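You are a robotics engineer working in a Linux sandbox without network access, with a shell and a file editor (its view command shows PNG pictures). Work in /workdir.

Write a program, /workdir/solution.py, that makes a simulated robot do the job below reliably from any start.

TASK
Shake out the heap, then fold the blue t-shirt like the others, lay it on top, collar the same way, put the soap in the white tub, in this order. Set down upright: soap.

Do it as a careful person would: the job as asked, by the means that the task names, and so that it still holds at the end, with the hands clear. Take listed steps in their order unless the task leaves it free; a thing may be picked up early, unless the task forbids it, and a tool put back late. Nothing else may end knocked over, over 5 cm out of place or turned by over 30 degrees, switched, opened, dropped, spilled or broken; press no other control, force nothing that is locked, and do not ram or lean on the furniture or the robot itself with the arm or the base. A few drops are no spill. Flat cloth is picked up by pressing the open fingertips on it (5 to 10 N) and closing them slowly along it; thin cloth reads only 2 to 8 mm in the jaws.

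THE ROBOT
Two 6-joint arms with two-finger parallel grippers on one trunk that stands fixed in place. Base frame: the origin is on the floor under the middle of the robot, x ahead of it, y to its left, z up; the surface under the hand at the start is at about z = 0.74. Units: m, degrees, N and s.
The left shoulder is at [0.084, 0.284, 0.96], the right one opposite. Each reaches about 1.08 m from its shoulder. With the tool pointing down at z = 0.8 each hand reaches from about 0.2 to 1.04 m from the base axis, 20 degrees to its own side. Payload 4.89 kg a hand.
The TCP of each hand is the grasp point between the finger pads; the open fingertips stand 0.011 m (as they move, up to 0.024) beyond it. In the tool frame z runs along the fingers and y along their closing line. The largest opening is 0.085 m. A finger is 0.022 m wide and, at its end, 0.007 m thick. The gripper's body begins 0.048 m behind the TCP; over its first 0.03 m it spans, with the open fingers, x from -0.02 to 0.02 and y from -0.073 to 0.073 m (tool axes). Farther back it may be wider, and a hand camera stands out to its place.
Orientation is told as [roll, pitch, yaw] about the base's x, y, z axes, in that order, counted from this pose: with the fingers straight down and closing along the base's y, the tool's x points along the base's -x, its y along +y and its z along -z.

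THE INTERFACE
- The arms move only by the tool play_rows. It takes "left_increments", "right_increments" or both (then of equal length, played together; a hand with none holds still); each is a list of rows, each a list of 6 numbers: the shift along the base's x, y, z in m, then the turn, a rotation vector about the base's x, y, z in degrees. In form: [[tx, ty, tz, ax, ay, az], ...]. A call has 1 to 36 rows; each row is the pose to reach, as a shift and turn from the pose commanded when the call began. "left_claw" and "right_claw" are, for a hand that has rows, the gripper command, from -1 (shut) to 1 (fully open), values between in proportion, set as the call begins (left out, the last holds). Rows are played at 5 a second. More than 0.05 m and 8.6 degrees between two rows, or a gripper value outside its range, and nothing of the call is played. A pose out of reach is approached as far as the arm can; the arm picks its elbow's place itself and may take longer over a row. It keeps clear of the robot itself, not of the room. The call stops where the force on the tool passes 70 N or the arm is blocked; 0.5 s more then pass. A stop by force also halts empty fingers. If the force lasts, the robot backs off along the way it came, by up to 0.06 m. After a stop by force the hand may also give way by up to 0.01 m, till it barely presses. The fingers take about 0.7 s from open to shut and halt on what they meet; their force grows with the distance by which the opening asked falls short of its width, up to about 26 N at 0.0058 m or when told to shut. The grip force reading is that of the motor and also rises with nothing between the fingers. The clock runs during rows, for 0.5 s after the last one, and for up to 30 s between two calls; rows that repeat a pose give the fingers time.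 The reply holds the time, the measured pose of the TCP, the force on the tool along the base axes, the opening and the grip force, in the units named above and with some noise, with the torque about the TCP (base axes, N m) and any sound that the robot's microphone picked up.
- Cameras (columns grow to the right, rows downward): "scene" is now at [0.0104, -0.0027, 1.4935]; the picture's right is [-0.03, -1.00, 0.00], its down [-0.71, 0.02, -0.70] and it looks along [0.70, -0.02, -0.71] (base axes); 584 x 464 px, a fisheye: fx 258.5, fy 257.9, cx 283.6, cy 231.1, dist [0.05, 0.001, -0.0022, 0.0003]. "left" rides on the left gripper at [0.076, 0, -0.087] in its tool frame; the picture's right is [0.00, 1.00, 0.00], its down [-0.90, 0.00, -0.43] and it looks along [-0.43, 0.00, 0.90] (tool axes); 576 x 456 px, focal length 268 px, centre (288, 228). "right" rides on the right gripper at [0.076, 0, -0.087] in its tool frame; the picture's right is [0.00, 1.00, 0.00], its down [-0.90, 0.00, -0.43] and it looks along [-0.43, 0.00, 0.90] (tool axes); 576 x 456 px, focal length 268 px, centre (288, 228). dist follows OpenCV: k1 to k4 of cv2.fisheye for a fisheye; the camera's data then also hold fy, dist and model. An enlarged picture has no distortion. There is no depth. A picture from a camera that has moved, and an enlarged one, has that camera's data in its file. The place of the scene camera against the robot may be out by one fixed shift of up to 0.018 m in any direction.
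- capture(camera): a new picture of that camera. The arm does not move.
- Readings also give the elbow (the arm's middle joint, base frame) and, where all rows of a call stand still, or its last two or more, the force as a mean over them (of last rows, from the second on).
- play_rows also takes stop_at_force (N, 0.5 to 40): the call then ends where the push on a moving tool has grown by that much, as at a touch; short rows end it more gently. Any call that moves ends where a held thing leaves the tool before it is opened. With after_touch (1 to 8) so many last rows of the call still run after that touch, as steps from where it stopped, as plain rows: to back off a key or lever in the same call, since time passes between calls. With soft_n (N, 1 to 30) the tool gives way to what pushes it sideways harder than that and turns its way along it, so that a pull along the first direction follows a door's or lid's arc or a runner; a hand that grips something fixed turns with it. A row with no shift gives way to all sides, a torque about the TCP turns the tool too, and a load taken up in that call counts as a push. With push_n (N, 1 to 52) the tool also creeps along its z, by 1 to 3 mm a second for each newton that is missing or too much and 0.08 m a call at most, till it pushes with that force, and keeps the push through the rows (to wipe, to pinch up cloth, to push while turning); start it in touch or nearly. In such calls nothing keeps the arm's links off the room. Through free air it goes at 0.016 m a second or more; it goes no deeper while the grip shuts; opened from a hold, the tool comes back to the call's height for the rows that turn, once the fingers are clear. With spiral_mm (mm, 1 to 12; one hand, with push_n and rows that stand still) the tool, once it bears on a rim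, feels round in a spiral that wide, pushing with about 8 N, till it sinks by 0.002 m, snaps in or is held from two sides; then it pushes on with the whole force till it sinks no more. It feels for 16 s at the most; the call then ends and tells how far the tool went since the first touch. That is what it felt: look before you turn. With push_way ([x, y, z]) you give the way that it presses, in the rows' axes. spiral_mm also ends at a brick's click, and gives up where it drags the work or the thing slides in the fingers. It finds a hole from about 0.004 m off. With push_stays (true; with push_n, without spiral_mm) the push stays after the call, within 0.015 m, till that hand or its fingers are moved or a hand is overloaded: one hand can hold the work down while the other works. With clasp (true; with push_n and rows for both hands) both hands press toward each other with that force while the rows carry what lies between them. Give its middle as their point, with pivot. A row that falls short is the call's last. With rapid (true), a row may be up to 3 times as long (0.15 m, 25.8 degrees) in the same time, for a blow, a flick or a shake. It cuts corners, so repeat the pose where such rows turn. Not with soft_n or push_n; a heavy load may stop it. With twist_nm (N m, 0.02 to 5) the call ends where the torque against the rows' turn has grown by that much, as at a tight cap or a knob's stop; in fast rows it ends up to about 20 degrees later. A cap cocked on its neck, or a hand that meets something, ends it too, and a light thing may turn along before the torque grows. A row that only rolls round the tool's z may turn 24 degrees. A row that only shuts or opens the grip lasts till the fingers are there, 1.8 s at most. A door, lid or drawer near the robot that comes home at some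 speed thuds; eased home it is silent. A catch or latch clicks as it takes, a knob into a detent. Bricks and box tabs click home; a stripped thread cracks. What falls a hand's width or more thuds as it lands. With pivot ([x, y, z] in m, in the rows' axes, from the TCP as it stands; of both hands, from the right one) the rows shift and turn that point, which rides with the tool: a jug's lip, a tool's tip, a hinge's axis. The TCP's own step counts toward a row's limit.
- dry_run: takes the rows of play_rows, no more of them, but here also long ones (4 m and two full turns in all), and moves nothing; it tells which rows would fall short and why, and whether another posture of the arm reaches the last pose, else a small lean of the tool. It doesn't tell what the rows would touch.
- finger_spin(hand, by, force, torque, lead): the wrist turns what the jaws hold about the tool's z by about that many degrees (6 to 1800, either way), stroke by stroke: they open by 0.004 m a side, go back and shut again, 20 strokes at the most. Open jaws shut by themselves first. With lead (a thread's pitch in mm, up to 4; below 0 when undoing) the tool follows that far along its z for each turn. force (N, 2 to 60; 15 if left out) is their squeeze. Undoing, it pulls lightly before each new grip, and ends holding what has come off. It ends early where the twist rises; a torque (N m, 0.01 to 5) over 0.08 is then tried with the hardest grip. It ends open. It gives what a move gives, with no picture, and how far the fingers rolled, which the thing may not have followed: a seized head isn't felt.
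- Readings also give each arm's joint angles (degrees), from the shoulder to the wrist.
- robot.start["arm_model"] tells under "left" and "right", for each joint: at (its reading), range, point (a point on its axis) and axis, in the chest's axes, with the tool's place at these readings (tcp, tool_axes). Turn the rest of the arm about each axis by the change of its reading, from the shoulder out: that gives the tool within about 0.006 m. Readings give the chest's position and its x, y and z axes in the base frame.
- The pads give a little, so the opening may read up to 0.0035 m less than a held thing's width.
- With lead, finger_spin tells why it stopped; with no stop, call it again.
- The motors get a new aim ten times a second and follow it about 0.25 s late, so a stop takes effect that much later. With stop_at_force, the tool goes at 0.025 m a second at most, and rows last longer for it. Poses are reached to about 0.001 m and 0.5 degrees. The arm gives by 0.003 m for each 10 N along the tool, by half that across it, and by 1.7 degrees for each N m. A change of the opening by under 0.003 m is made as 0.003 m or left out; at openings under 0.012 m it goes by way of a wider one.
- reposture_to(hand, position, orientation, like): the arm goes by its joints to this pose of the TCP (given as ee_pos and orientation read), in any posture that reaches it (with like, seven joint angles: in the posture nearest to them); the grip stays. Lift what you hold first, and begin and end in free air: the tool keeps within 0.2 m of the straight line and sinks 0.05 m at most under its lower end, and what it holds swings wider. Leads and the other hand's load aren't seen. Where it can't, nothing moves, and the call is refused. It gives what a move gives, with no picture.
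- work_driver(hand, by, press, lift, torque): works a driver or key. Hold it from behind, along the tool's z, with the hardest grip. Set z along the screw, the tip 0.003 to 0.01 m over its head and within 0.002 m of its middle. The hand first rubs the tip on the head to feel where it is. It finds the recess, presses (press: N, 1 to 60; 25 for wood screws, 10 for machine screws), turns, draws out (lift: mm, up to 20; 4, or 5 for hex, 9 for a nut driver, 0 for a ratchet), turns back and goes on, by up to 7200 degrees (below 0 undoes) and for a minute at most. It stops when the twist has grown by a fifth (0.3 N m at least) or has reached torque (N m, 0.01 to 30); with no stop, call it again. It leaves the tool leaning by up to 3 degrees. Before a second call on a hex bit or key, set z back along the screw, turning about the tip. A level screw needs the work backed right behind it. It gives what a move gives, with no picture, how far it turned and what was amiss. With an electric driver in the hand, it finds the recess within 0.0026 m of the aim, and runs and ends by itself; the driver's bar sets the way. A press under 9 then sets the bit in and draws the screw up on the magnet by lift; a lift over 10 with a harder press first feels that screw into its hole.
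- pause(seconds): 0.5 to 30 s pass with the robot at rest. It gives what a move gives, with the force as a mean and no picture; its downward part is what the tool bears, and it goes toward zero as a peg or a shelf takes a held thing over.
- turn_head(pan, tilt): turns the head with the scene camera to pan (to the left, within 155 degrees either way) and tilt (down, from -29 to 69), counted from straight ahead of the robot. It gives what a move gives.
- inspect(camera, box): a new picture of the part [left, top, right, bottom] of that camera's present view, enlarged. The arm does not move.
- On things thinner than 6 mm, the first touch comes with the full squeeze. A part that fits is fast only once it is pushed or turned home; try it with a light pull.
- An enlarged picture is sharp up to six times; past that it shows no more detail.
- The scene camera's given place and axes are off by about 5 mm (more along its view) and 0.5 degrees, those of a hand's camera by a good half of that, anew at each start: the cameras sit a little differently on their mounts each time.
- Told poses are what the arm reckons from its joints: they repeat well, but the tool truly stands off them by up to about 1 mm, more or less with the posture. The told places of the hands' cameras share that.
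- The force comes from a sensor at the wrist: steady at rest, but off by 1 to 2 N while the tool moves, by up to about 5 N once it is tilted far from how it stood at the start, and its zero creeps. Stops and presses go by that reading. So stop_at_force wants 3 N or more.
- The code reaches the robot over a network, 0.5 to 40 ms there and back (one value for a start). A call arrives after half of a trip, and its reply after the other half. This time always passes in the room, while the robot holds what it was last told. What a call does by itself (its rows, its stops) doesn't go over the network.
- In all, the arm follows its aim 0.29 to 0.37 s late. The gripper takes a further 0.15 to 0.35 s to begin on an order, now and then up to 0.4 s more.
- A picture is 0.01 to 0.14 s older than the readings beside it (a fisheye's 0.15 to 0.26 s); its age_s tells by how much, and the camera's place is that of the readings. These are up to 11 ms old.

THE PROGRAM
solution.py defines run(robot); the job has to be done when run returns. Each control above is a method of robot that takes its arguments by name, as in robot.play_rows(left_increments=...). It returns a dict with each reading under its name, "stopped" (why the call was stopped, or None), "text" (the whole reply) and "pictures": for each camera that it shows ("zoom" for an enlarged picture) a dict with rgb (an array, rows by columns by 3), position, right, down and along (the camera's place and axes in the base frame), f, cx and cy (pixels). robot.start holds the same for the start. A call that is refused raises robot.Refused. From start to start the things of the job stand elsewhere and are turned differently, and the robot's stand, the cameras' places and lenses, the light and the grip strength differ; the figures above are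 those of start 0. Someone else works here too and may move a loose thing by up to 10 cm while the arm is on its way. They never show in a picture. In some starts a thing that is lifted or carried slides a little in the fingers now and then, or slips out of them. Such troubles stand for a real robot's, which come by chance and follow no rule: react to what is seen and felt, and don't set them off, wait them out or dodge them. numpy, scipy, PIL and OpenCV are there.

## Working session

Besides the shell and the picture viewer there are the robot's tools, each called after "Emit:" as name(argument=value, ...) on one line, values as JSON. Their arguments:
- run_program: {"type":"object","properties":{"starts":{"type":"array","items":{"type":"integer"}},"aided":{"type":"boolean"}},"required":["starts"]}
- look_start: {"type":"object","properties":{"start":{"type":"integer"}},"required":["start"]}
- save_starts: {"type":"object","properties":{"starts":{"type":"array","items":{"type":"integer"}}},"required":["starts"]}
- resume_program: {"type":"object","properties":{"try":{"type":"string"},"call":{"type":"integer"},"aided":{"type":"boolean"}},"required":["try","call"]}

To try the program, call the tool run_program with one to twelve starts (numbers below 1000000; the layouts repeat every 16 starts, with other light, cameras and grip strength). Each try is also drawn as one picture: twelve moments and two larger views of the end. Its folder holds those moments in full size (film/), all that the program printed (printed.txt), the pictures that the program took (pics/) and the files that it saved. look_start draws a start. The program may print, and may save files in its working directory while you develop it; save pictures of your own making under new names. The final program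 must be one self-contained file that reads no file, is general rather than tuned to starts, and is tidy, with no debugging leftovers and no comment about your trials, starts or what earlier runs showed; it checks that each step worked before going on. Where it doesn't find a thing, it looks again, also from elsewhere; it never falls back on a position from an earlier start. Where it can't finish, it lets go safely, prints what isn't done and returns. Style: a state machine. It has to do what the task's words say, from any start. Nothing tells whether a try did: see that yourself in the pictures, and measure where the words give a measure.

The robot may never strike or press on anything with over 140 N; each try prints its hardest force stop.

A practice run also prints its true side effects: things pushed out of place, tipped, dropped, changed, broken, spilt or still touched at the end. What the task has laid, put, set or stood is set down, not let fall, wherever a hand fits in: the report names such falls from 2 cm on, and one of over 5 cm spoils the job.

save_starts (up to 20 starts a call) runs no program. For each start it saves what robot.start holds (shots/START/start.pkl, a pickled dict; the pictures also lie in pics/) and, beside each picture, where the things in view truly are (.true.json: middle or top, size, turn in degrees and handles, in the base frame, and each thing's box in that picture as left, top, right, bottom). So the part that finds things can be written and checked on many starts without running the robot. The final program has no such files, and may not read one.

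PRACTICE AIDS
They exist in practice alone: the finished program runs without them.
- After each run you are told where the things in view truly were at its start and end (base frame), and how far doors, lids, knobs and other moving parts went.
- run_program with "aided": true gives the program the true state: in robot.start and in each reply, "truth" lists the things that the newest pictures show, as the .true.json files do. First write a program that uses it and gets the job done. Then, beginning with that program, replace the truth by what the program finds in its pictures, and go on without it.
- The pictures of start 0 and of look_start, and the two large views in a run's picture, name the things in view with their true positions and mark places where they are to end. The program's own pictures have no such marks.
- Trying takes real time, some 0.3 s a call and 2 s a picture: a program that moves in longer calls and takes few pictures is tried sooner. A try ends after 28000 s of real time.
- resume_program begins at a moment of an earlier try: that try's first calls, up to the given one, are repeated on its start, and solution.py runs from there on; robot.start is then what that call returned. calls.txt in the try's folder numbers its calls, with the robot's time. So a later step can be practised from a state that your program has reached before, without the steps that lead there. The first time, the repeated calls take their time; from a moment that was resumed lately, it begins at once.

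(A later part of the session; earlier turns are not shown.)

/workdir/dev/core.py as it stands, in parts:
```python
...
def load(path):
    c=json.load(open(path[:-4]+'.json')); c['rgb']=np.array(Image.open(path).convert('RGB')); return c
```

View /workdir/dev/v/m.png

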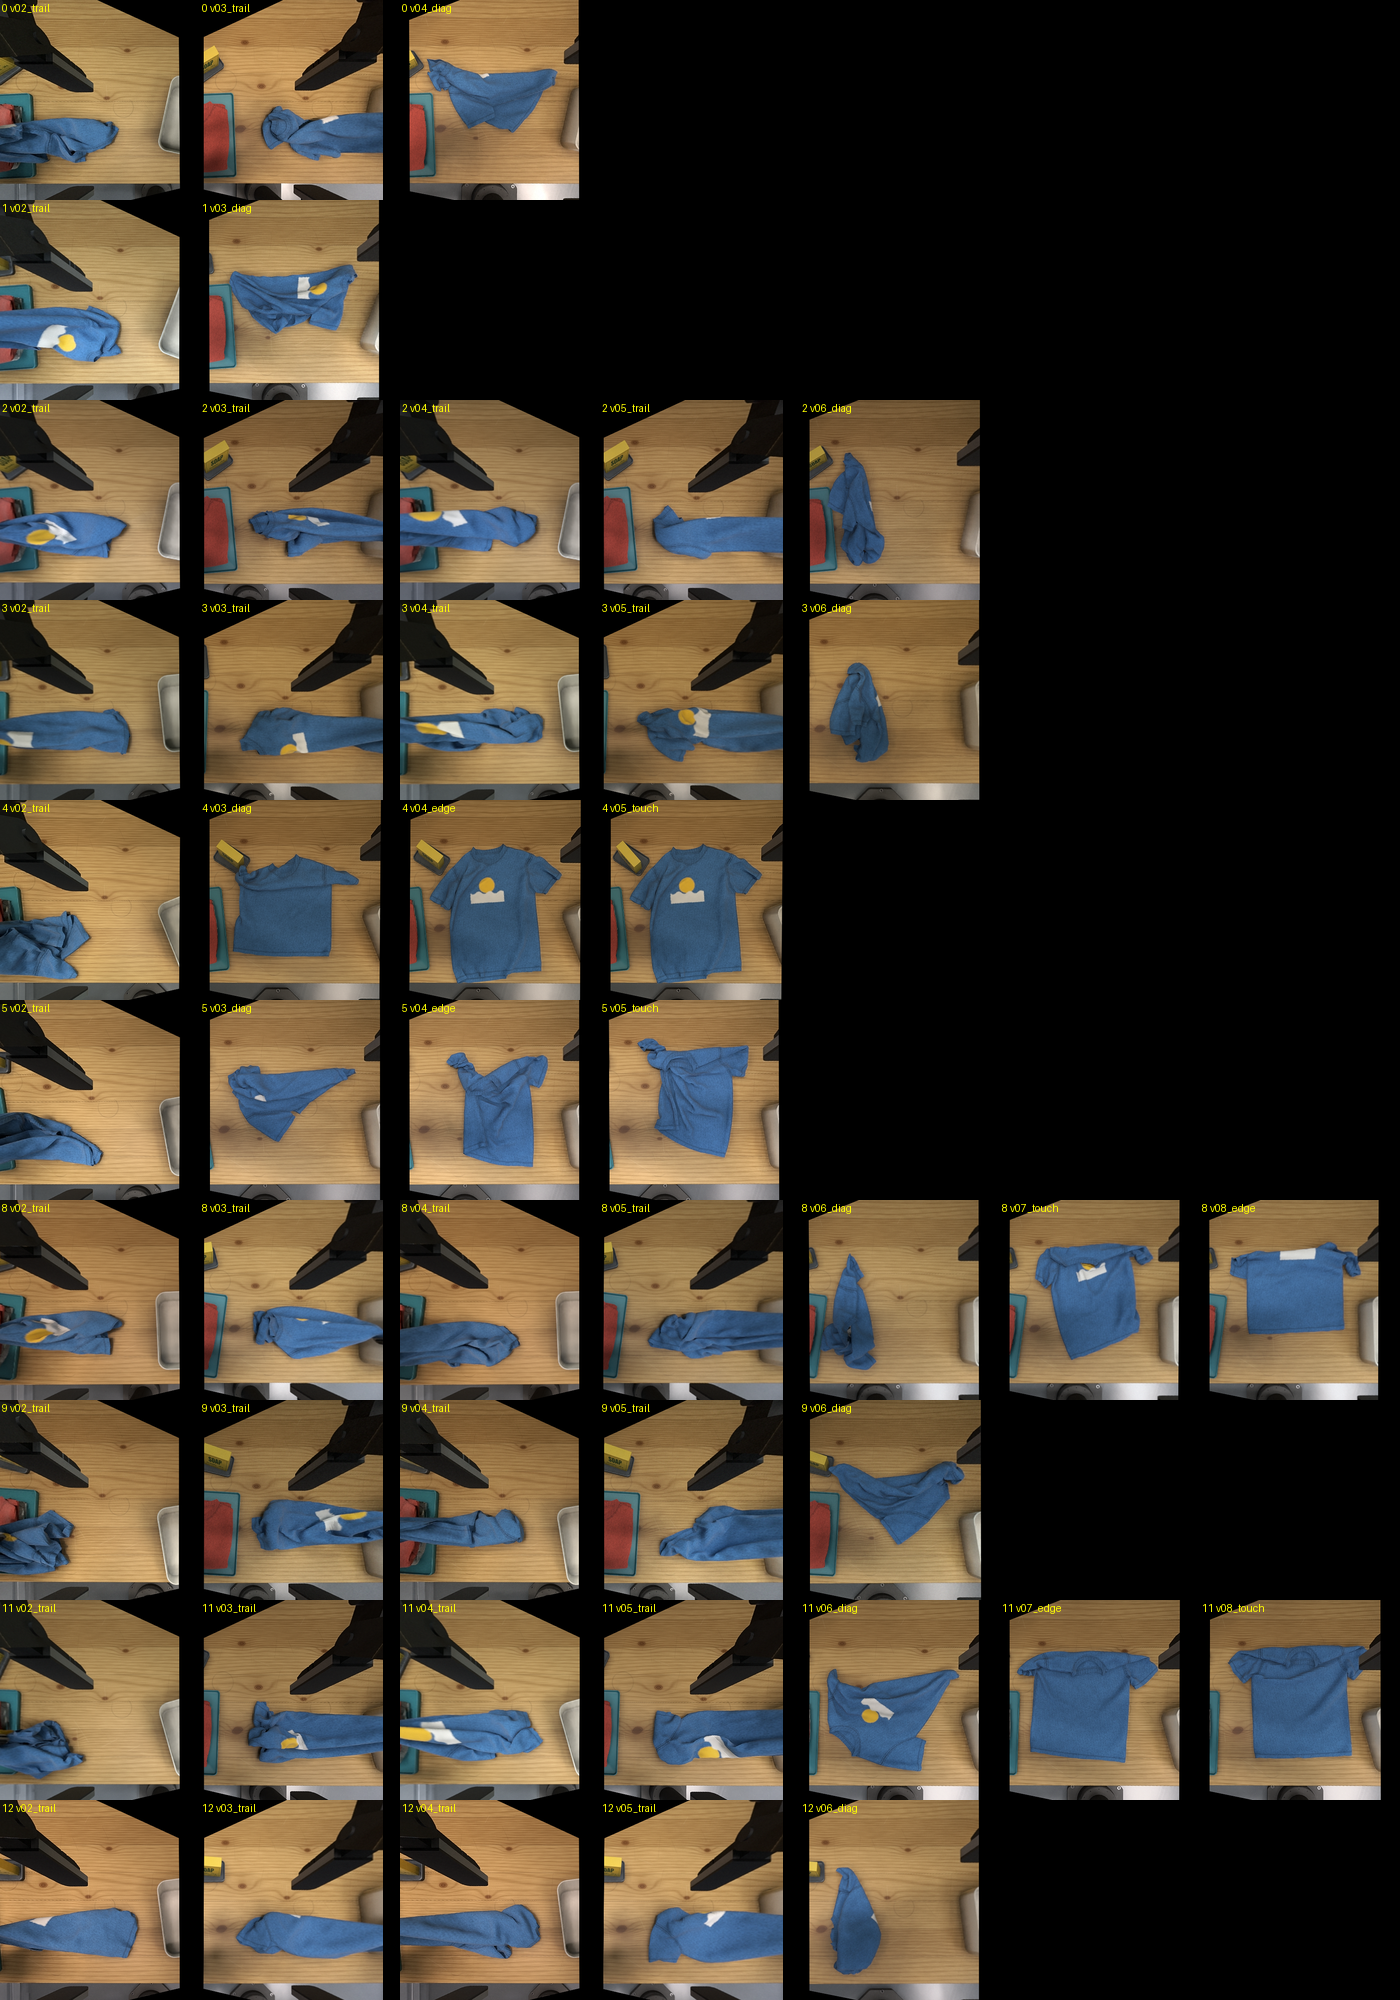

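```bash
cd /workdir; ls; ls runs | tail -30; cat dev/core.py
```

```text
dev
pics
runs
shots
solution.py
start0
002_start0
003_start0
004_start0
005_start0
005_start1
005_start3
005_start5
006_start0
006_start1
006_start10
006_start6
006_start7
006_start8
007_start8
008_start0
009_start0
009_start1
009_start11
009_start12
009_start2
009_start3
009_start4
009_start5
009_start8
009_start9
import numpy as np, cv2, time, os, re, sys, json, pickle
from scipy.spatial.transform import Rotation
from PIL import Image
HANDS=('left','right'); SIDE={'left':1,'right':-1}; OTHER={'left':'right','right':'left'}
TABLE_Z=0.74; UP=np.array([0,0,1.0]); MAX_OPEN=0.085
def unit(v):
    v=np.asarray(v,float); return v/(np.linalg.norm(v)+1e-12)
def turn(axis,deg): return Rotation.from_rotvec(np.radians(deg)*unit(axis))
def heading(deg): return np.array([np.cos(np.radians(deg)),np.sin(np.radians(deg))])
def angle_of(v): return np.degrees(np.arctan2(v[1],v[0]))
def wrap(a,period=360): return (a+period/2)%period-period/2
def at(xy,height): return np.array([xy[0],xy[1],TABLE_Z+height])
def tip_length(w): return 0.024-0.013*(w/MAX_OPEN)**2.3
def claw(w): return float(np.clip(2*w/MAX_OPEN-1,-1,1))
def project(cam,pts):
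    d=np.asarray(pts,float)-np.array(cam['position'])
    x,y,z=(d@np.array(cam[k]) for k in('right','down','along'))
    if cam.get('model')=='fisheye':
        r=np.hypot(x,y)+1e-12; t=np.arctan2(r,z); k=cam['dist']
        t=t*(1+k[0]*t**2+k[1]*t**4+k[2]*t**6+k[3]*t**8)
        return np.stack([cam['cx']+cam['f']*t*x/r,cam['cy']+cam['fy']*t*y/r],-1)
    z=np.maximum(z,1e-3)
    return np.stack([cam['cx']+cam['f']*x/z,cam['cy']+cam['f']*y/z],-1)
class Plan:
    """top view"""
    def __init__(s,cam,x0,x1,y0,y1,height=0.003,res=0.0015):
        s.x1,s.y1,s.res,s.cam,s.height=x1,y1,res,cam,height
        X,Y=np.meshgrid(np.arange(x1,x0,-res),np.arange(y1,y0,-res),indexing='ij')
        uv=project(cam,np.stack([X,Y,np.full_like(X,TABLE_Z+height)],-1)).astype(np.float32)
        s.rgb=cv2.remap(cam['rgb'],uv[...,0],uv[...,1],cv2.INTER_CUBIC); s.X,s.Y=X,Y
    def xy(s,cr):
        cr=np.asarray(cr,float); return np.stack([s.x1-cr[...,1]*s.res,s.y1-cr[...,0]*s.res],-1)
    def px(s,xy):
        xy=np.asarray(xy,float); return np.stack([(s.y1-xy[...,1])/s.res,(s.x1-xy[...,0])/s.res],-1)
def blue(rgb):
    a=cv2.GaussianBlur(rgb,(0,0),0.8).astype(np.float32)+4; r,g,b=a[...,0],a[...,1],a[...,2]
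    return (b>1.45*r)&(b>1.22*g)&(b>22)
def largest(m):
    n,l,st,_=cv2.connectedComponentsWithStats(m.astype(np.uint8))
    if n<2: return np.zeros(m.shape,bool)
    return l==1+st[1:,4].argmax()
def filled(m):
    cs,_=cv2.findContours(m.astype(np.uint8),cv2.RETR_EXTERNAL,cv2.CHAIN_APPROX_NONE)
    o=np.zeros(m.shape,np.uint8); cv2.drawContours(o,cs,-1,1,-1); return o>0
class Reach:
    def __init__(s,m,chest):
        p=np.array(m['point'])+chest; n=unit(m['axis'][1]); flat=lambda v:np.linalg.norm(v-(v@n)*n)
        s.base=p[0]; s.length=flat(p[3]-p[1])+flat(p[4]-p[3]); s.offset=(p[5]-p[0])@n
        z=np.array(m['tool_axes'][2]); d=np.array(m['tcp'])+chest-p[5]; s.tool=d@z; s.link=np.linalg.norm(d-s.tool*z)
    def slack(s,tcp,rot):
        z=rot.apply(-UP); w=tcp-s.tool*z-s.base
        pan=np.arctan2(w[1],w[0])-np.arcsin(np.clip(s.offset/np.hypot(*w[:2]),-1,1))
        n=np.array([-np.sin(pan),np.cos(pan),0]); c=w+s.link*unit(np.cross(n,z))
        return s.length-np.linalg.norm(c-(c@n)*n)
class Body:
    def __init__(s,robot):
        s.robot=robot; s.now=dict(robot.start); s.truth=robot.start.get('truth'); s.n=0; s.verbose=True
        model=robot.start['arm_model']; s.reach={h:Reach(model[h],np.array([0,0,0.96])) for h in HANDS}
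        s.cams={}
        if 'left_ee_pos' not in s.now: s.call('pause',seconds=0.5)
    def call(s,name,**k):
        t=time.time(); r=getattr(s.robot,name)(**k); s.n+=1
        s.now.update(r); s.truth=r.get('truth') or s.truth
        s.short=any('out of reach' in k or 'short' in k for k in r)
        extra=[l for l in r['text'].split('\n') if not l.startswith(('left_','right_','chest','head','time_s','left joints','right joints'))]
        if name in('play_rows','pause'):
            print('#%d t%.1f r%.0f'%(s.n,s.now['time_s'],time.time()-t),*[f"{h[0]}{s.now[h+'_ee_pos']}{s.now[h+'_orientation']} F{s.now[h+'_wrist_force']} o{s.now[h+'_opening']} g{s.now[h+'_grip_force']}".replace(', ',',') for h in HANDS if h+'_increments' in k],*extra)
        return r
    def tcp(s,h): return np.array(s.now[h+'_ee_pos'])
    def rot(s,h): return Rotation.from_euler('xyz',s.now[h+'_orientation'],degrees=True)
    def opening(s,h): return s.now[h+'_opening']
    def tip(s,h): return s.tcp(h)+s.rot(h).apply(-UP)*tip_length(s.opening(h))
    def pose(s,h,tip,yaw,width=0.0,level=False,lean=None):
        """pose with fingertips at tip; leans as little as the reach asks"""
        tip=np.asarray(tip,float); base=turn(UP,yaw)
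        if lean is not None: base=lean*base
        out=unit(np.r_[(tip-s.reach[h].base)[:2],0]); axis=np.cross(out,UP)
        if level:
            c=base.apply([0,1,0]); axis=c*np.sign(c@axis)
        best=None
        for tilt in range(0,46 if level else 71,3):
            rot=turn(axis,tilt)*base; tcp=tip-rot.apply(-UP)*tip_length(width); sl=s.reach[h].slack(tcp,rot)
            if best is None or sl>best[0]: best=(sl,tcp,rot)
            if sl>0.012: break
        return best[1:]
    def move(s,paths,widths={},speed=0.25,hold=0,**opts):
        legs={h:[(s.tcp(h),s.rot(h))]+list(p) for h,p in paths.items()}
        count=max(len(l) for l in legs.values())
        for l in legs.values(): l+=[l[-1]]*(count-len(l))
        speeds=np.broadcast_to(speed,count-1); rows={h:[] for h in legs}
        for i,v in enumerate(speeds):
            step=v/5*0.999; ang=8.5*max(1,step/0.05)
            d={h:(l[i+1][0]-l[i][0],(l[i+1][1]*l[i][1].inv()).as_rotvec(degrees=True)) for h,l in legs.items()}
            n=max(1,max(int(np.ceil(max(np.linalg.norm(a)/step,np.linalg.norm(b)/ang))) for a,b in d.values()))
            for h,(a,b) in d.items():
                rows[h]+=[(legs[h][i][0]+a*k/n,Rotation.from_rotvec(b*k/n,degrees=True)*legs[h][i][1]) for k in range(1,n+1)]
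        for h in rows: rows[h]+=[rows[h][-1]]*hold
        if max(speeds)>0.2501: opts['rapid']=True
        origin={h:l[0] for h,l in legs.items()}; total=len(next(iter(rows.values())))
        for i in range(0,total,36):
            a=dict(opts)
            for h in rows:
                p0,r0=origin[h]; part=rows[h][i:i+36]; origin[h]=part[-1]
                a[h+'_increments']=[[*map(float,p-p0),*map(float,(r*r0.inv()).as_rotvec(degrees=True))] for p,r in part]
                if i==0 and h in widths: a[h+'_claw']=claw(widths[h])
            r=s.call('play_rows',**a)
            if r['stopped'] or s.short: return False
        return True
    def still(s,hands,rows,width=None,**opts):
        a={h+'_increments':[[0.0]*6]*rows for h in hands}
        if width is not None: a.update({h+'_claw':claw(width) for h in hands})
        return s.call('play_rows',**a,**opts)
    def capture(s,c):
        s.cams[c]=s.call('capture',camera=c)['pictures'][c]; return s.cams[c]
    def enlarge(s,c,pts):
        cam=s.capture(c); H,W=cam['rgb'].shape[:2]; uv=project(cam,pts)
        lo=np.clip(uv.min(0),0,[W-20,H-20]); hi=np.clip(uv.max(0),lo+20,[W,H])
        return s.call('inspect',camera=c,box=[int(v) for v in(*lo,*hi)])['pictures']['zoom']
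    def thing(s,name):
        for t in s.truth or []:
            if t['name']==name: return t
def quiet(): sys.stdout=open('log.txt','w',buffering=1)
def startno(): return int(re.search(r'start(\d+)',os.getcwd()).group(1))
def load(path):
    c=json.load(open(path[:-4]+'.json')); c['rgb']=np.array(Image.open(path).convert('RGB')); return c
```

```bash
cd /workdir; cat dev/exp1.py; cat dev/rows.py dev/mont.py
```

```text
from core import *
YAW={'left':-90,'right':90}
class X:
    def __init__(s,robot):
        s.b=Body(robot); s.k=0
    def layout(s):
        b=s.b; b.capture('scene')
        p=b.thing('folded red t-shirt') or b.thing('folded white t-shirt'); tub=b.thing('white tub')
        a=np.radians(tub['yaw']); ty=tub['centre'][1]+0.15*abs(np.sin(a))+0.115*abs(np.cos(a))-0.01
        s.yc=((p['centre'][1]-0.12 if p else ty+0.5)+ty)/2; print('E',s.E,'yc',s.yc)
    def park(s,h,z=0.35): return s.b.pose(h,at([s.E+0.2,s.yc+SIDE[h]*0.36],z),YAW[h],MAX_OPEN)
    def look(s,h='left',tag='',other=True):
        b=s.b; o=OTHER[h]
        rise=lambda h:(b.tcp(h)+UP*max(0,0.9-b.tcp(h)[2]),b.rot(h))
        P={h:[rise(h),b.pose(h,at([s.E+0.18,s.yc+SIDE[h]*0.07],0.47),YAW[h],MAX_OPEN)]}
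        if other: P[o]=[rise(o),s.park(o)]
        b.move(P,{k:MAX_OPEN for k in P},speed=0.5,hold=1)
        return s.snap(h,tag)
    def snap(s,h,tag):
        b=s.b
        cam=b.enlarge(h,[at([s.E+dx,s.yc+dy],0) for dx in(-0.03,0.6) for dy in(-0.28,0.28)])
        pl=Plan(cam,s.E-0.06,s.E+0.66,s.yc-0.33,s.yc+0.33); s.k+=1
        t=b.thing('blue t-shirt'); print('look',s.k,tag,t and (t['own_corners'],t['neck'],t['lies_open']))
        Image.fromarray(pl.rgb).save('v%02d_%s.png'%(s.k,tag))
        pickle.dump(dict(cam=cam,E=s.E,yc=s.yc,truth=t,hand=h),open('v%02d_%s.pkl'%(s.k,tag),'wb'))
        pl.mask=filled(largest(blue(pl.rgb))); s.t=t
        return pl
    def pinch(s,spec,w=0.045,force=7,above=0.009):
        b=s.b
        P={h:[b.pose(h,at(xy,z),yaw,w,level=True) for z in(0.07,0.07,above)] for h,(xy,yaw) in spec.items()}
        b.move(P,{h:w for h in spec},speed=[0.5,0.5,0.15])
        b.still(spec,3,push_n=force); b.still(spec,1,0.0,push_n=force)
    def near_yaw(s,h,close_dir,pref=None):
        pref=YAW[h]/2 if pref is None else pref
        return pref+wrap(close_dir-90-pref,180)
    def hang(s,h,shake=False):
        b=s.b; x=s.E+0.16; y=s.yc-SIDE[h]*0.08; yaw=YAW[h]/2
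        top=b.pose(h,at([x,y],0.6),yaw)
        b.move({h:[(b.tcp(h)+UP*0.12,b.rot(h)),top],OTHER[h]:[(b.tcp(OTHER[h])+UP*0.05,b.rot(OTHER[h])),s.park(OTHER[h])]},speed=0.35)
        if shake:
            low=(top[0]-UP*0.1,top[1]); b.move({h:[low,low,top,top]*2},speed=0.6,hold=2)
        else: b.still([h],2)
        cam=b.enlarge('scene',[at([x,y+dy],z) for dy in(-0.15,0.15) for z in(-0.03,0.6)])
        m=largest(cv2.morphologyEx(blue(cam['rgb']).astype(np.uint8),cv2.MORPH_OPEN,np.ones((3,3))))
        zs=np.arange(-0.05,0.6,0.005); ys=np.arange(-0.12,0.12,0.003); Z,Y=np.meshgrid(zs,ys,indexing='ij')
        uv=project(cam,np.stack([np.full_like(Z,x),y+Y,TABLE_Z+Z],-1)).astype(np.float32)
        hit=cv2.remap(m.astype(np.uint8),uv[...,0],uv[...,1],cv2.INTER_NEAREST).sum(1)>1
        L=0.6-zs[hit].min() if hit.any() else 0
        t=b.thing('blue t-shirt'); print('hang length',L,t and (t['own_corners'],t['neck']))
        return min(L,0.57)
    def trail(s,h,L):
        b=s.b; x=s.E+0.16; o=OTHER[h]; sd=SIDE[h]; yaw=YAW[h]/2
        eye=b.pose(o,at([x,s.yc-sd*0.2],0.3),YAW[o],MAX_OPEN)
        b.move({h:[b.pose(h,at([x,s.yc-sd*0.08],L+0.01),yaw),b.pose(h,at([x,s.yc+sd*0.08],max(L-0.17,0.08)),yaw),b.pose(h,at([x,s.yc+sd*0.2],max(L-0.25,0.08)),yaw)],o:[s.park(o),s.park(o),eye]},{o:MAX_OPEN},speed=0.25,hold=1)
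        pl=s.snap(o,'trail'); pts=np.stack([pl.X[pl.mask],pl.Y[pl.mask]],-1)
        d=np.linalg.norm(pts-b.tip(h)[:2],axis=1); d[(pts[:,1]-s.yc)*sd>0.12]=0; tip=pts[d.argmax()]
        near=pts[np.linalg.norm(pts-tip,axis=1)<0.04]; inward=unit(near.mean(0)-tip)
        print('tip',tip,inward)
        return tip+0.02*inward,angle_of(inward)+90
    def both(s,x,w,z): return {h:s.b.pose(h,at([x,s.yc+SIDE[h]*w/2],z),s.yaw[h]) for h in HANDS}
    def path2(s,pts,**k):
        ps=[s.both(*p) for p in pts]; return s.b.move({h:[p[h] for p in ps] for h in HANDS},**k)
    def shake2(s,x,w,z):
        s.path2([(x,w,z+dz) for dz in(0.1,0.1,0,0)*2],speed=0.6,hold=2)
    def release(s,hands,w=0.05):
        s.b.still(hands,1,w)
def run(robot):
    quiet(); s=X(robot); b=s.b; n=startno(); t0=time.time(); E=None
    t=b.thing('blue t-shirt'); s.E=E=round((t['centre'][0]-0.255)/0.05)*0.05
    b.call('turn_head',pan=5,tilt=40); s.yc=t['centre'][1]; pl=s.look(tag='heap'); s.layout()
    pts=np.stack([pl.X[pl.mask],pl.Y[pl.mask]],-1); c=pts.mean(0)
    a=heading(n*67); d=pts[np.argmax((pts-c)@a)]; u=unit(c-d)
    s.pinch({'left':(d+0.022*u,s.near_yaw('left',angle_of(u)+90))},above=0.02)
    h='left'
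    for it in range(4):
        L=s.hang(h,shake=it==0); o=OTHER[h]
        if L<0.1: return
        p,cd=s.trail(h,L); s.pinch({o:(p,s.near_yaw(o,cd))})
        if L>0.48: break
        s.release([h]); h=o
    s.yaw={k:YAW[k]/2 for k in HANDS}
    w=L-0.11
    b.move({o:[(b.tcp(o)+UP*0.1,b.rot(o))]})
    s.path2([(E+0.1,w,0.42)],speed=0.3); s.shake2(E+0.1,w,0.42); b.capture('scene')
    s.path2([(E+0.06,w,0.36),(E+0.3,w,0.1),(E+0.38,min(w,0.4),0.05)]); s.release(HANDS)
    pl=s.look(tag='diag')
    f=(0.42,0.55,0.7)[n%3]
    for k in range(2):
        c=np.array(s.t['own_corners'])[:,:2]; nk=np.array(s.t['neck'][:2])
        cs,_=cv2.findContours(pl.mask.astype(np.uint8),cv2.RETR_EXTERNAL,cv2.CHAIN_APPROX_NONE); edge=pl.xy(max(cs,key=len)[:,0])
        pts=np.stack([pl.X[pl.mask],pl.Y[pl.mask]],-1); sh=[]
        for i in(2,3):
            g=nk+f*(c[i]-nk); e=edge[np.linalg.norm(edge-g,axis=1).argmin()]
            sh.append(e+0.012*unit(pts[np.linalg.norm(pts-e,axis=1)<0.03].mean(0)-e))
        sh.sort(key=lambda p:-p[1]); v=sh[0]-sh[1]; w=np.linalg.norm(v); print('shoulders',sh,w)
        if w<0.16: break
        a=angle_of(v)-90
        s.pinch({h:(p,YAW[h]+a) for h,p in zip(HANDS,sh)},w=0.04); b.capture('left'); b.capture('right')
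        s.yaw=dict(YAW)
        b.move({h:[(b.tcp(h)+UP*0.1,b.rot(h))] for h in HANDS})
        s.path2([(E+0.1,w-0.01,0.48)],speed=0.3); s.shake2(E+0.1,w-0.01,0.48)
        s.path2([(E+0.1,w+0.06,0.48)],stop_at_force=4); w=b.tip('left')[1]-b.tip('right')[1]-0.004; print('width',w)
        b.enlarge('scene',[at([E+0.1,s.yc+dy],z) for dy in(-0.25,0.25) for z in(0,0.55)])
        if (n//3+k)%2: s.path2([(E-0.04,w,0.47),(E-0.04,w,0.3),(E+0.15,w,0.12),(E+0.44,w,0.05),(E+0.44,w,0.012)]); tag='edge'
        else: s.path2([(E+0.03,w,0.46),(E+0.12,w,0.37),(E+0.42,w,0.09),(E+0.47,w,0.012)]); tag='touch'
        s.release(HANDS); pl=s.look(tag=tag)
    print('end',time.time()-t0)
import sys,glob,os
from PIL import Image,ImageDraw
# rows.py run width pattern [starts...] : one row per start
run,w,pat=sys.argv[1],int(sys.argv[2]),sys.argv[3]
ds=[f'/workdir/runs/{run}_start{s}' for s in sys.argv[4:]] or sorted(glob.glob(f'/workdir/runs/{run}_*'),key=lambda d:int(d.split('start')[1]))
rows=[[f for f in sorted(glob.glob(d+'/'+pat)) if 'heap' not in f] for d in ds]
M=Image.new('RGB',(w*max(map(len,rows)),w*len(rows)))
for r,(d,fs) in enumerate(zip(ds,rows)):
    for c,f in enumerate(fs):
        i=Image.open(f).convert('RGB'); i.thumbnail((w,w),Image.LANCZOS); ImageDraw.Draw(i).text((2,2),d.split('start')[1]+' '+os.path.basename(f)[:-4],fill=(255,255,0)); M.paste(i,(c*w,r*w))
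M.save('/workdir/dev/v/m.png')
import sys,numpy as np,glob
from PIL import Image,ImageDraw
# mont.py out cols width files...
out,cols,w=sys.argv[1],int(sys.argv[2]),int(sys.argv[3]); fs=sys.argv[4:]
ims=[Image.open(f).convert('RGB') for f in fs]
ims=[i.resize((w,int(i.height*w/i.width)),Image.LANCZOS) for i in ims]
h=max(i.height for i in ims); rows=(len(ims)+cols-1)//cols
M=Image.new('RGB',(w*cols,h*rows))
for k,(i,f) in enumerate(zip(ims,fs)):
    ImageDraw.Draw(i).text((3,3),f.split('/')[-1][:-4],fill=(255,255,0))
    M.paste(i,(k%cols*w,k//cols*h))
M.save(out)
```

View /workdir/start0/pics/000_scene.png

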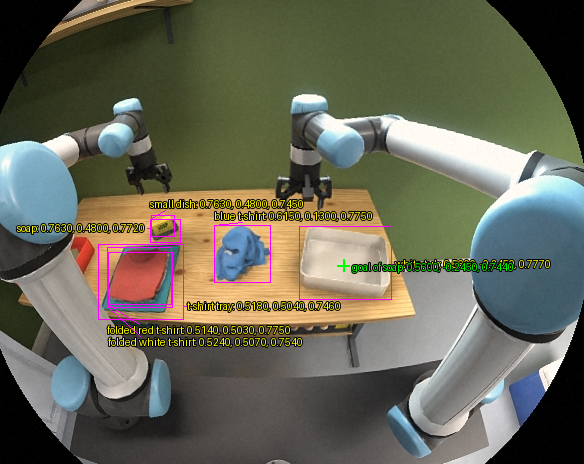

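```bash
cd /workdir; ls runs/009_start4 runs/009_start4/film runs/009_start4/pics; cat runs/009_start4/calls.txt | cut -c1-120; python dev/mont.py dev/v/m.png 3 500 runs/009_start4/v*diag.png runs/009_start4/v*edge.png runs/009_start4/v*touch.png runs/009_start11/v*diag.png runs/009_start11/v*edge.png runs/009_start11/v*touch.png
```

```text
runs/009_start4:
calls.txt
film
film.png
log.txt
pics
printed.txt
solution.py
v01_heap.pkl
v01_heap.png
v02_trail.pkl
v02_trail.png
v03_diag.pkl
v03_diag.png
v04_edge.pkl
v04_edge.png
v05_touch.pkl
v05_touch.png

runs/009_start4/film:
00_0s.png
01_12s.png
02_19s.png
03_25s.png
04_35s.png
05_40s.png
06_53s.png
07_58s.png
08_65s.png
09_77s.png
10_82s.png
11_90s.png

runs/009_start4/pics:
000_left.json
000_left.png
000_right.json
000_right.png
000_scene.json
000_scene.png
003_left.json
003_left.png
004_zoom.json
004_zoom.png
005_scene.json
005_scene.png
013_scene.json
013_scene.png
014_zoom.json
014_zoom.png
016_right.json
016_right.png
017_zoom.json
017_zoom.png
026_scene.json
026_scene.png
031_left.json
031_left.png
032_zoom.json
032_zoom.png
037_left.json
037_left.png
038_right.json
038_right.png
045_scene.json
045_scene.png
046_zoom.json
046_zoom.png
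051_left.json
051_left.png
052_zoom.json
052_zoom.png
057_left.json
057_left.png
058_right.json
058_right.png
064_scene.json
064_scene.png
065_zoom.json
065_zoom.png
070_left.json
070_left.png
071_zoom.json
071_zoom.png
1 1.1 s turn_head
2 4.4 s play_rows
3 4.4 s capture
4 4.5 s inspect
5 4.6 s capture
6 6.9 s play_rows
7 8.1 s play_rows
8 11.7 s play_rows
9 14.9 s play_rows
10 18.9 s play_rows
11 18.9 s capture
12 18.9 s inspect
13 22.8 s play_rows
14 22.9 s capture
15 22.9 s inspect
16 25.2 s play_rows
17 26.4 s play_rows
18 28.4 s play_rows
19 29.7 s play_rows
20 31.9 s play_rows
21 34.5 s play_rows
22 34.5 s capture
23 37.5 s play_rows
24 39.8 s play_rows
25 42.5 s play_rows
26 42.5 s capture
27 42.5 s inspect
28 45.3 s play_rows
29 46.5 s play_rows
30 48.0 s play_rows
31 48.0 s capture
32 48.0 s capture
33 49.2 s play_rows
34 52.5 s play_rows
35 55.5 s play_rows
36 57.8 s play_rows
37 57.8 s capture
38 57.9 s inspect
39 62.8 s play_rows
40 65.3 s play_rows
41 67.8 s play_rows
42 67.8 s capture
43 67.9 s inspect
44 70.1 s play_rows
45 71.3 s play_rows
46 72.7 s play_rows
47 72.7 s capture
48 72.8 s capture
49 73.8 s play_rows
50 76.6 s play_rows
51 79.5 s play_rows
52 81.5 s play_rows
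53 81.5 s capture
54 81.5 s inspect
55 85.4 s play_rows
56 87.4 s play_rows
57 90.0 s play_rows
58 90.1 s capture
59 90.1 s inspect
```

View /workdir/dev/v/m.png

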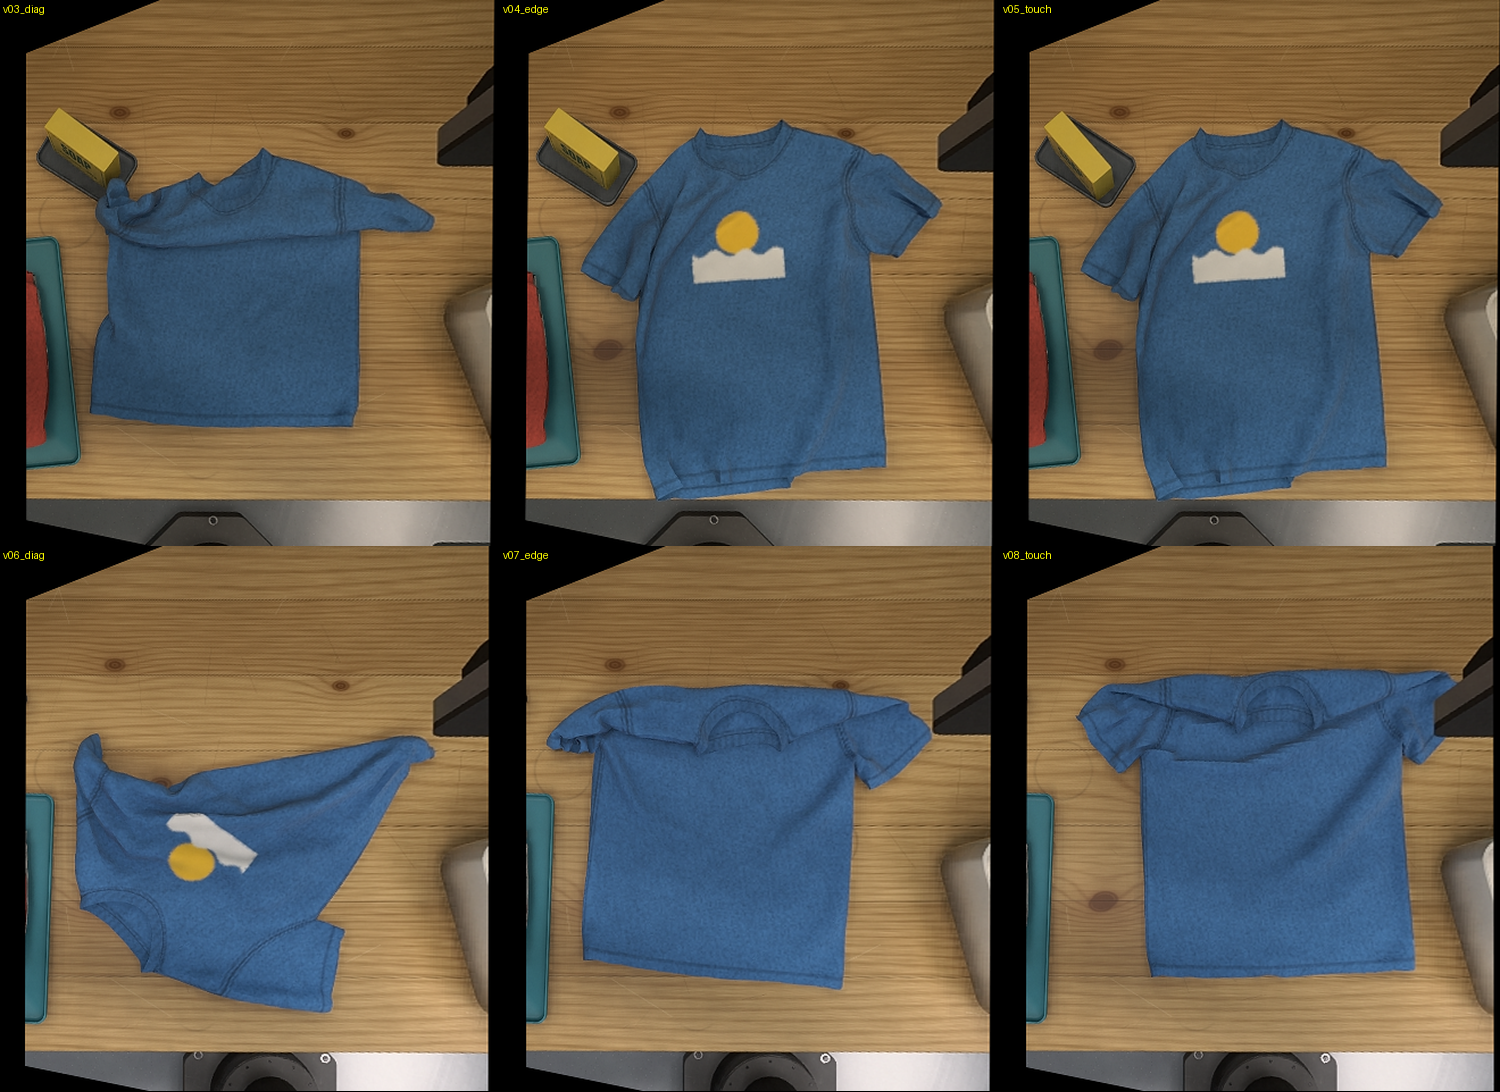

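```bash
cd /workdir; grep -v "^#" runs/009_start4/log.txt | cut -c1-250; grep -E "^#(3[0-9]|4[0-9]|5[0-9]|6[0-9]) " runs/009_start4/log.txt | cut -c1-260; python - <<'E'
import json,glob,numpy as np
for n in range(16):
    t=json.load(open(glob.glob(f'/workdir/shots/{n}/pics/*scene.true.json')[0]))
    t=t if isinstance(t,list) else t['things']
    d={x['name']:x for x in t}
    f=lambda k:(np.round(d[k]['centre'][:2],2).tolist(),round(d[k].get('yaw',0))) if k in d else None
    print(n,'red',f('folded red t-shirt'),'tray',f('t-shirt tray'),'soap',f('soap'),'tub',f('white tub'),'heap',f('blue t-shirt')[0])
E
```

```text
look 1 heap ([[0.828, 0.005, 0.742], [0.752, -0.013, 0.741], [0.73, 0.108, 0.741], [0.808, -0.063, 0.743]], [0.656, 0.063, 0.741], 0.17)
E 0.5 yc 0.06215733642784799
hang length 0.505 ([[0.718, -0.02, 1.017], [0.694, 0.054, 0.882], [0.561, -0.015, 0.958], [0.661, -0.048, 1.303]], [0.661, -0.07, 1.195])
look 2 trail ([[0.699, 0.147, 0.753], [0.667, 0.066, 0.744], [0.538, 0.111, 0.752], [0.653, 0.237, 0.952]], [0.66, 0.224, 0.855], 0.22)
tip [0.521      0.12215734] [0.61619202 0.78759596]
look 3 diag ([[0.612, 0.277, 0.743], [0.597, -0.064, 0.753], [0.872, -0.164, 0.75], [0.905, 0.234, 0.763]], [0.919, 0.093, 0.742], 0.62)
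shoulders [array([0.89986335, 0.16568799]), array([ 0.9131469 , -0.04945587])] 0.215553556022618
width 0.26601630193481746
look 4 edge ([[0.501, 0.188, 0.755], [0.544, -0.109, 0.751], [0.888, -0.171, 0.754], [0.807, 0.282, 0.741]], [0.979, 0.076, 0.742], 0.85)
shoulders [array([0.89820185, 0.20348896]), array([ 0.95406811, -0.07089354])] 0.280012132200337
width 0.33724188781698267
look 5 touch ([[0.501, 0.188, 0.755], [0.544, -0.109, 0.751], [0.888, -0.171, 0.754], [0.807, 0.282, 0.741]], [0.979, 0.076, 0.742], 0.85)
end 879.9718492031097
#30 t48.0 r22 l[0.9001,0.1656,0.7693][0.0,0.0,-86.3] F[-0.5,0.3,7.1] o0.002 g24.0 r[0.913,-0.0523,0.7687][-0.2,-11.8,93.7] F[-1.7,0.0,5.1] o0.0027 g23.6
#33 t49.2 r16 l[0.8998,0.1654,0.8649][-0.2,0.1,-86.2] F[0.6,0.1,-0.2] o0.0015 g23.8 r[0.9126,-0.052,0.8643][-0.1,-11.8,93.7] F[-0.7,0.6,-0.1] o0.0027 g23.7
#34 t52.5 r35 l[0.5998,0.1654,1.2446][0.1,0.0,-90.4] F[0.2,0.0,-0.5] o0.0015 g23.0 r[0.6012,-0.0404,1.2447][-0.1,-0.3,90.0] F[0.3,-0.1,-0.9] o0.0027 g23.6
#35 t55.5 r29 l[0.5997,0.1652,1.2443][0.1,0.0,-89.9] F[0.1,0.2,-0.1] o0.0015 g23.8 r[0.6002,-0.0412,1.2435][0.3,0.3,90.1] F[0.4,0.2,-0.2] o0.0027 g23.7
#36 t57.8 r20 l[0.6003,0.1972,1.2439][0.1,-0.2,-89.9] F[0.2,-3.1,-0.2] o0.0015 g24.3 r[0.6008,-0.0729,1.2439][-0.3,0.0,90.0] F[0.1,3.8,-0.7] o0.0027 g23.6 stopped in row 1 (left hand): the force on the tool changed by as much as was asked; the commanded pose n
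#39 t62.8 r52 l[0.9403,0.1954,0.7776][0.0,0.0,-89.9] F[0.1,-2.4,1.1] o0.0015 g23.4 r[0.9361,-0.0725,0.7764][-8.2,-3.4,90.2] F[0.0,2.7,0.2] o0.0032 g24.3
#40 t65.3 r16 l[0.9402,0.1958,0.7764][-0.1,0.4,-89.8] F[0.2,0.4,0.3] o0.0503 g0.0 r[0.9351,-0.0723,0.7762][-8.2,-3.5,90.2] F[0.6,-0.2,-0.6] o0.0503 g0.1
#41 t67.8 r4 l[0.6804,0.1323,1.2201][-0.1,-0.1,-90.3] F[0.5,0.2,0.1] o0.0852 g0.0 r[0.7002,-0.2982,1.1003][-0.2,0.1,89.9] F[0.0,-0.2,-0.3] o0.0852 g0.0
#44 t70.1 r4 l[0.8979,0.2035,0.8317][-0.1,0.1,-78.3] F[0.2,0.1,0.5] o0.0405 g0.1 r[0.9363,-0.101,0.8468][0.5,-38.9,100.4] F[-2.7,0.9,0.9] o0.0399 g0.1 right hand out of reach, approached as far as the arm can: row 5 (row 5: joint 3 at its end (1 is at the shou
#45 t71.3 r2 l[0.8983,0.2038,0.8247][0.0,0.1,-78.3] F[0.0,-0.1,0.6] o0.0405 g0.0 r[0.9355,-0.0957,0.8397][0.5,-38.9,100.4] F[-2.4,0.7,1.3] o0.0399 g0.0
#46 t72.7 r3 l[0.8983,0.2038,0.8224][0.0,0.1,-78.3] F[0.2,-0.3,0.6] o0.0 g17.3 r[0.9355,-0.0956,0.8397][0.5,-38.9,100.4] F[-2.5,0.9,1.5] o0.0 g19.4
#49 t73.8 r2 l[0.8976,0.2039,0.8892][0.0,0.1,-78.3] F[0.4,0.6,-0.2] o0.0 g17.7 r[0.9336,-0.0956,0.8729][0.1,-38.9,100.2] F[-1.9,0.9,0.6] o0.0 g19.0 right hand out of reach, approached as far as the arm can: row 2 (row 2: joint 3 at its end (1 is at the shoulde
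#50 t76.6 r6 l[0.599,0.1973,1.2437][0.1,-0.2,-90.1] F[-0.6,0.2,0.3] o0.0 g17.2 r[0.5989,-0.0735,1.2447][0.0,0.0,90.4] F[-0.1,-0.2,-0.1] o0.0 g18.9
#51 t79.5 r6 l[0.6012,0.1968,1.2442][0.0,-0.1,-90.1] F[0.1,0.1,0.5] o0.0 g17.2 r[0.6009,-0.0724,1.2431][0.0,-0.1,89.9] F[0.3,0.3,0.0] o0.0 g19.1
#52 t81.5 r3 l[0.6002,0.2329,1.2441][0.0,0.3,-90.1] F[0.6,-0.6,0.3] o0.0 g17.4 r[0.6,-0.1083,1.2443][0.0,-0.2,89.8] F[0.4,-0.3,-0.3] o0.0 g19.5
#55 t85.4 r10 l[0.9676,0.2308,0.7783][5.5,-1.2,-89.8] F[2.5,-2.0,6.3] o0.0 g18.1 r[0.9654,-0.1077,0.7753][-11.0,-3.4,90.2] F[-0.5,-0.2,-0.1] o0.0 g19.4
#56 t87.4 r10 l[0.9674,0.2313,0.7779][5.3,-1.1,-89.7] F[0.8,-0.1,0.1] o0.05 g0.0 r[0.9651,-0.1073,0.775][-11.2,-3.4,90.2] F[-0.4,-0.3,0.0] o0.0503 g0.0
#57 t90.0 r10 l[0.68,0.1314,1.2186][0.4,-0.3,-90.1] F[0.5,0.1,-0.3] o0.0852 g0.1 r[0.7004,-0.2983,1.101][-0.1,-0.4,89.9] F[0.2,0.4,-0.5] o0.0852 g0.0
0 red ([0.51, 0.5], -87) tray ([0.52, 0.5], -88) soap ([0.76, 0.48], 121) tub ([0.56, -0.24], -102) heap [0.62, 0.13]
1 red ([0.54, 0.43], -85) tray ([0.55, 0.43], -86) soap ([0.77, 0.43], 93) tub ([0.53, -0.33], -110) heap [0.6, 0.06]
2 red ([0.63, 0.37], -84) tray ([0.64, 0.37], -85) soap ([0.88, 0.31], -59) tub ([0.64, -0.37], -101) heap [0.7, 0.01]
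3 red ([0.68, 0.53], -91) tray ([0.69, 0.53], -92) soap ([0.93, 0.43], 0) tub ([0.75, -0.31], -84) heap [0.75, 0.11]
4 red None tray None soap ([0.94, 0.28], 53) tub ([0.71, -0.36], -68) heap [0.75, 0.01]
5 red ([0.63, 0.39], -80) tray ([0.63, 0.39], -81) soap ([0.89, 0.32], 84) tub ([0.64, -0.45], -80) heap [0.72, -0.02]
6 red ([0.58, 0.51], -83) tray ([0.58, 0.51], -84) soap ([0.81, 0.35], 90) tub ([0.57, -0.24], -73) heap [0.65, 0.11]
7 red ([0.52, 0.54], -87) tray ([0.53, 0.55], -88) soap ([0.78, 0.41], 127) tub ([0.58, -0.24], -109) heap [0.62, 0.18]
8 red ([0.53, 0.43], -97) tray ([0.53, 0.43], -98) soap ([0.79, 0.38], 100) tub ([0.54, -0.35], -88) heap [0.6, 0.01]
9 red ([0.63, 0.43], -93) tray ([0.63, 0.43], -94) soap ([0.88, 0.37], -109) tub ([0.6, -0.3], -81) heap [0.7, 0.06]
10 red ([0.57, 0.51], -87) tray ([0.58, 0.51], -87) soap ([0.82, 0.35], -65) tub ([0.58, -0.3], -97) heap [0.66, 0.13]
11 red ([0.54, 0.6], -91) tray ([0.54, 0.6], -92) soap ([0.78, 0.56], 149) tub ([0.54, -0.21], -74) heap [0.62, 0.18]
12 red ([0.67, 0.56], -84) tray ([0.68, 0.56], -85) soap ([0.9, 0.4], 85) tub ([0.73, -0.3], -83) heap [0.76, 0.13]
13 red ([0.62, 0.46], -90) tray ([0.62, 0.46], -90) soap ([0.88, 0.33], 162) tub ([0.66, -0.35], -84) heap [0.7, 0.06]
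14 red ([0.67, 0.46], -93) tray ([0.67, 0.46], -94) soap ([0.93, 0.33], -156) tub ([0.68, -0.34], -73) heap [0.76, 0.03]
15 red ([0.68, 0.44], -95) tray None soap ([0.93, 0.26], 105) tub ([0.69, -0.36], -88) heap [0.75, 0.01]
```

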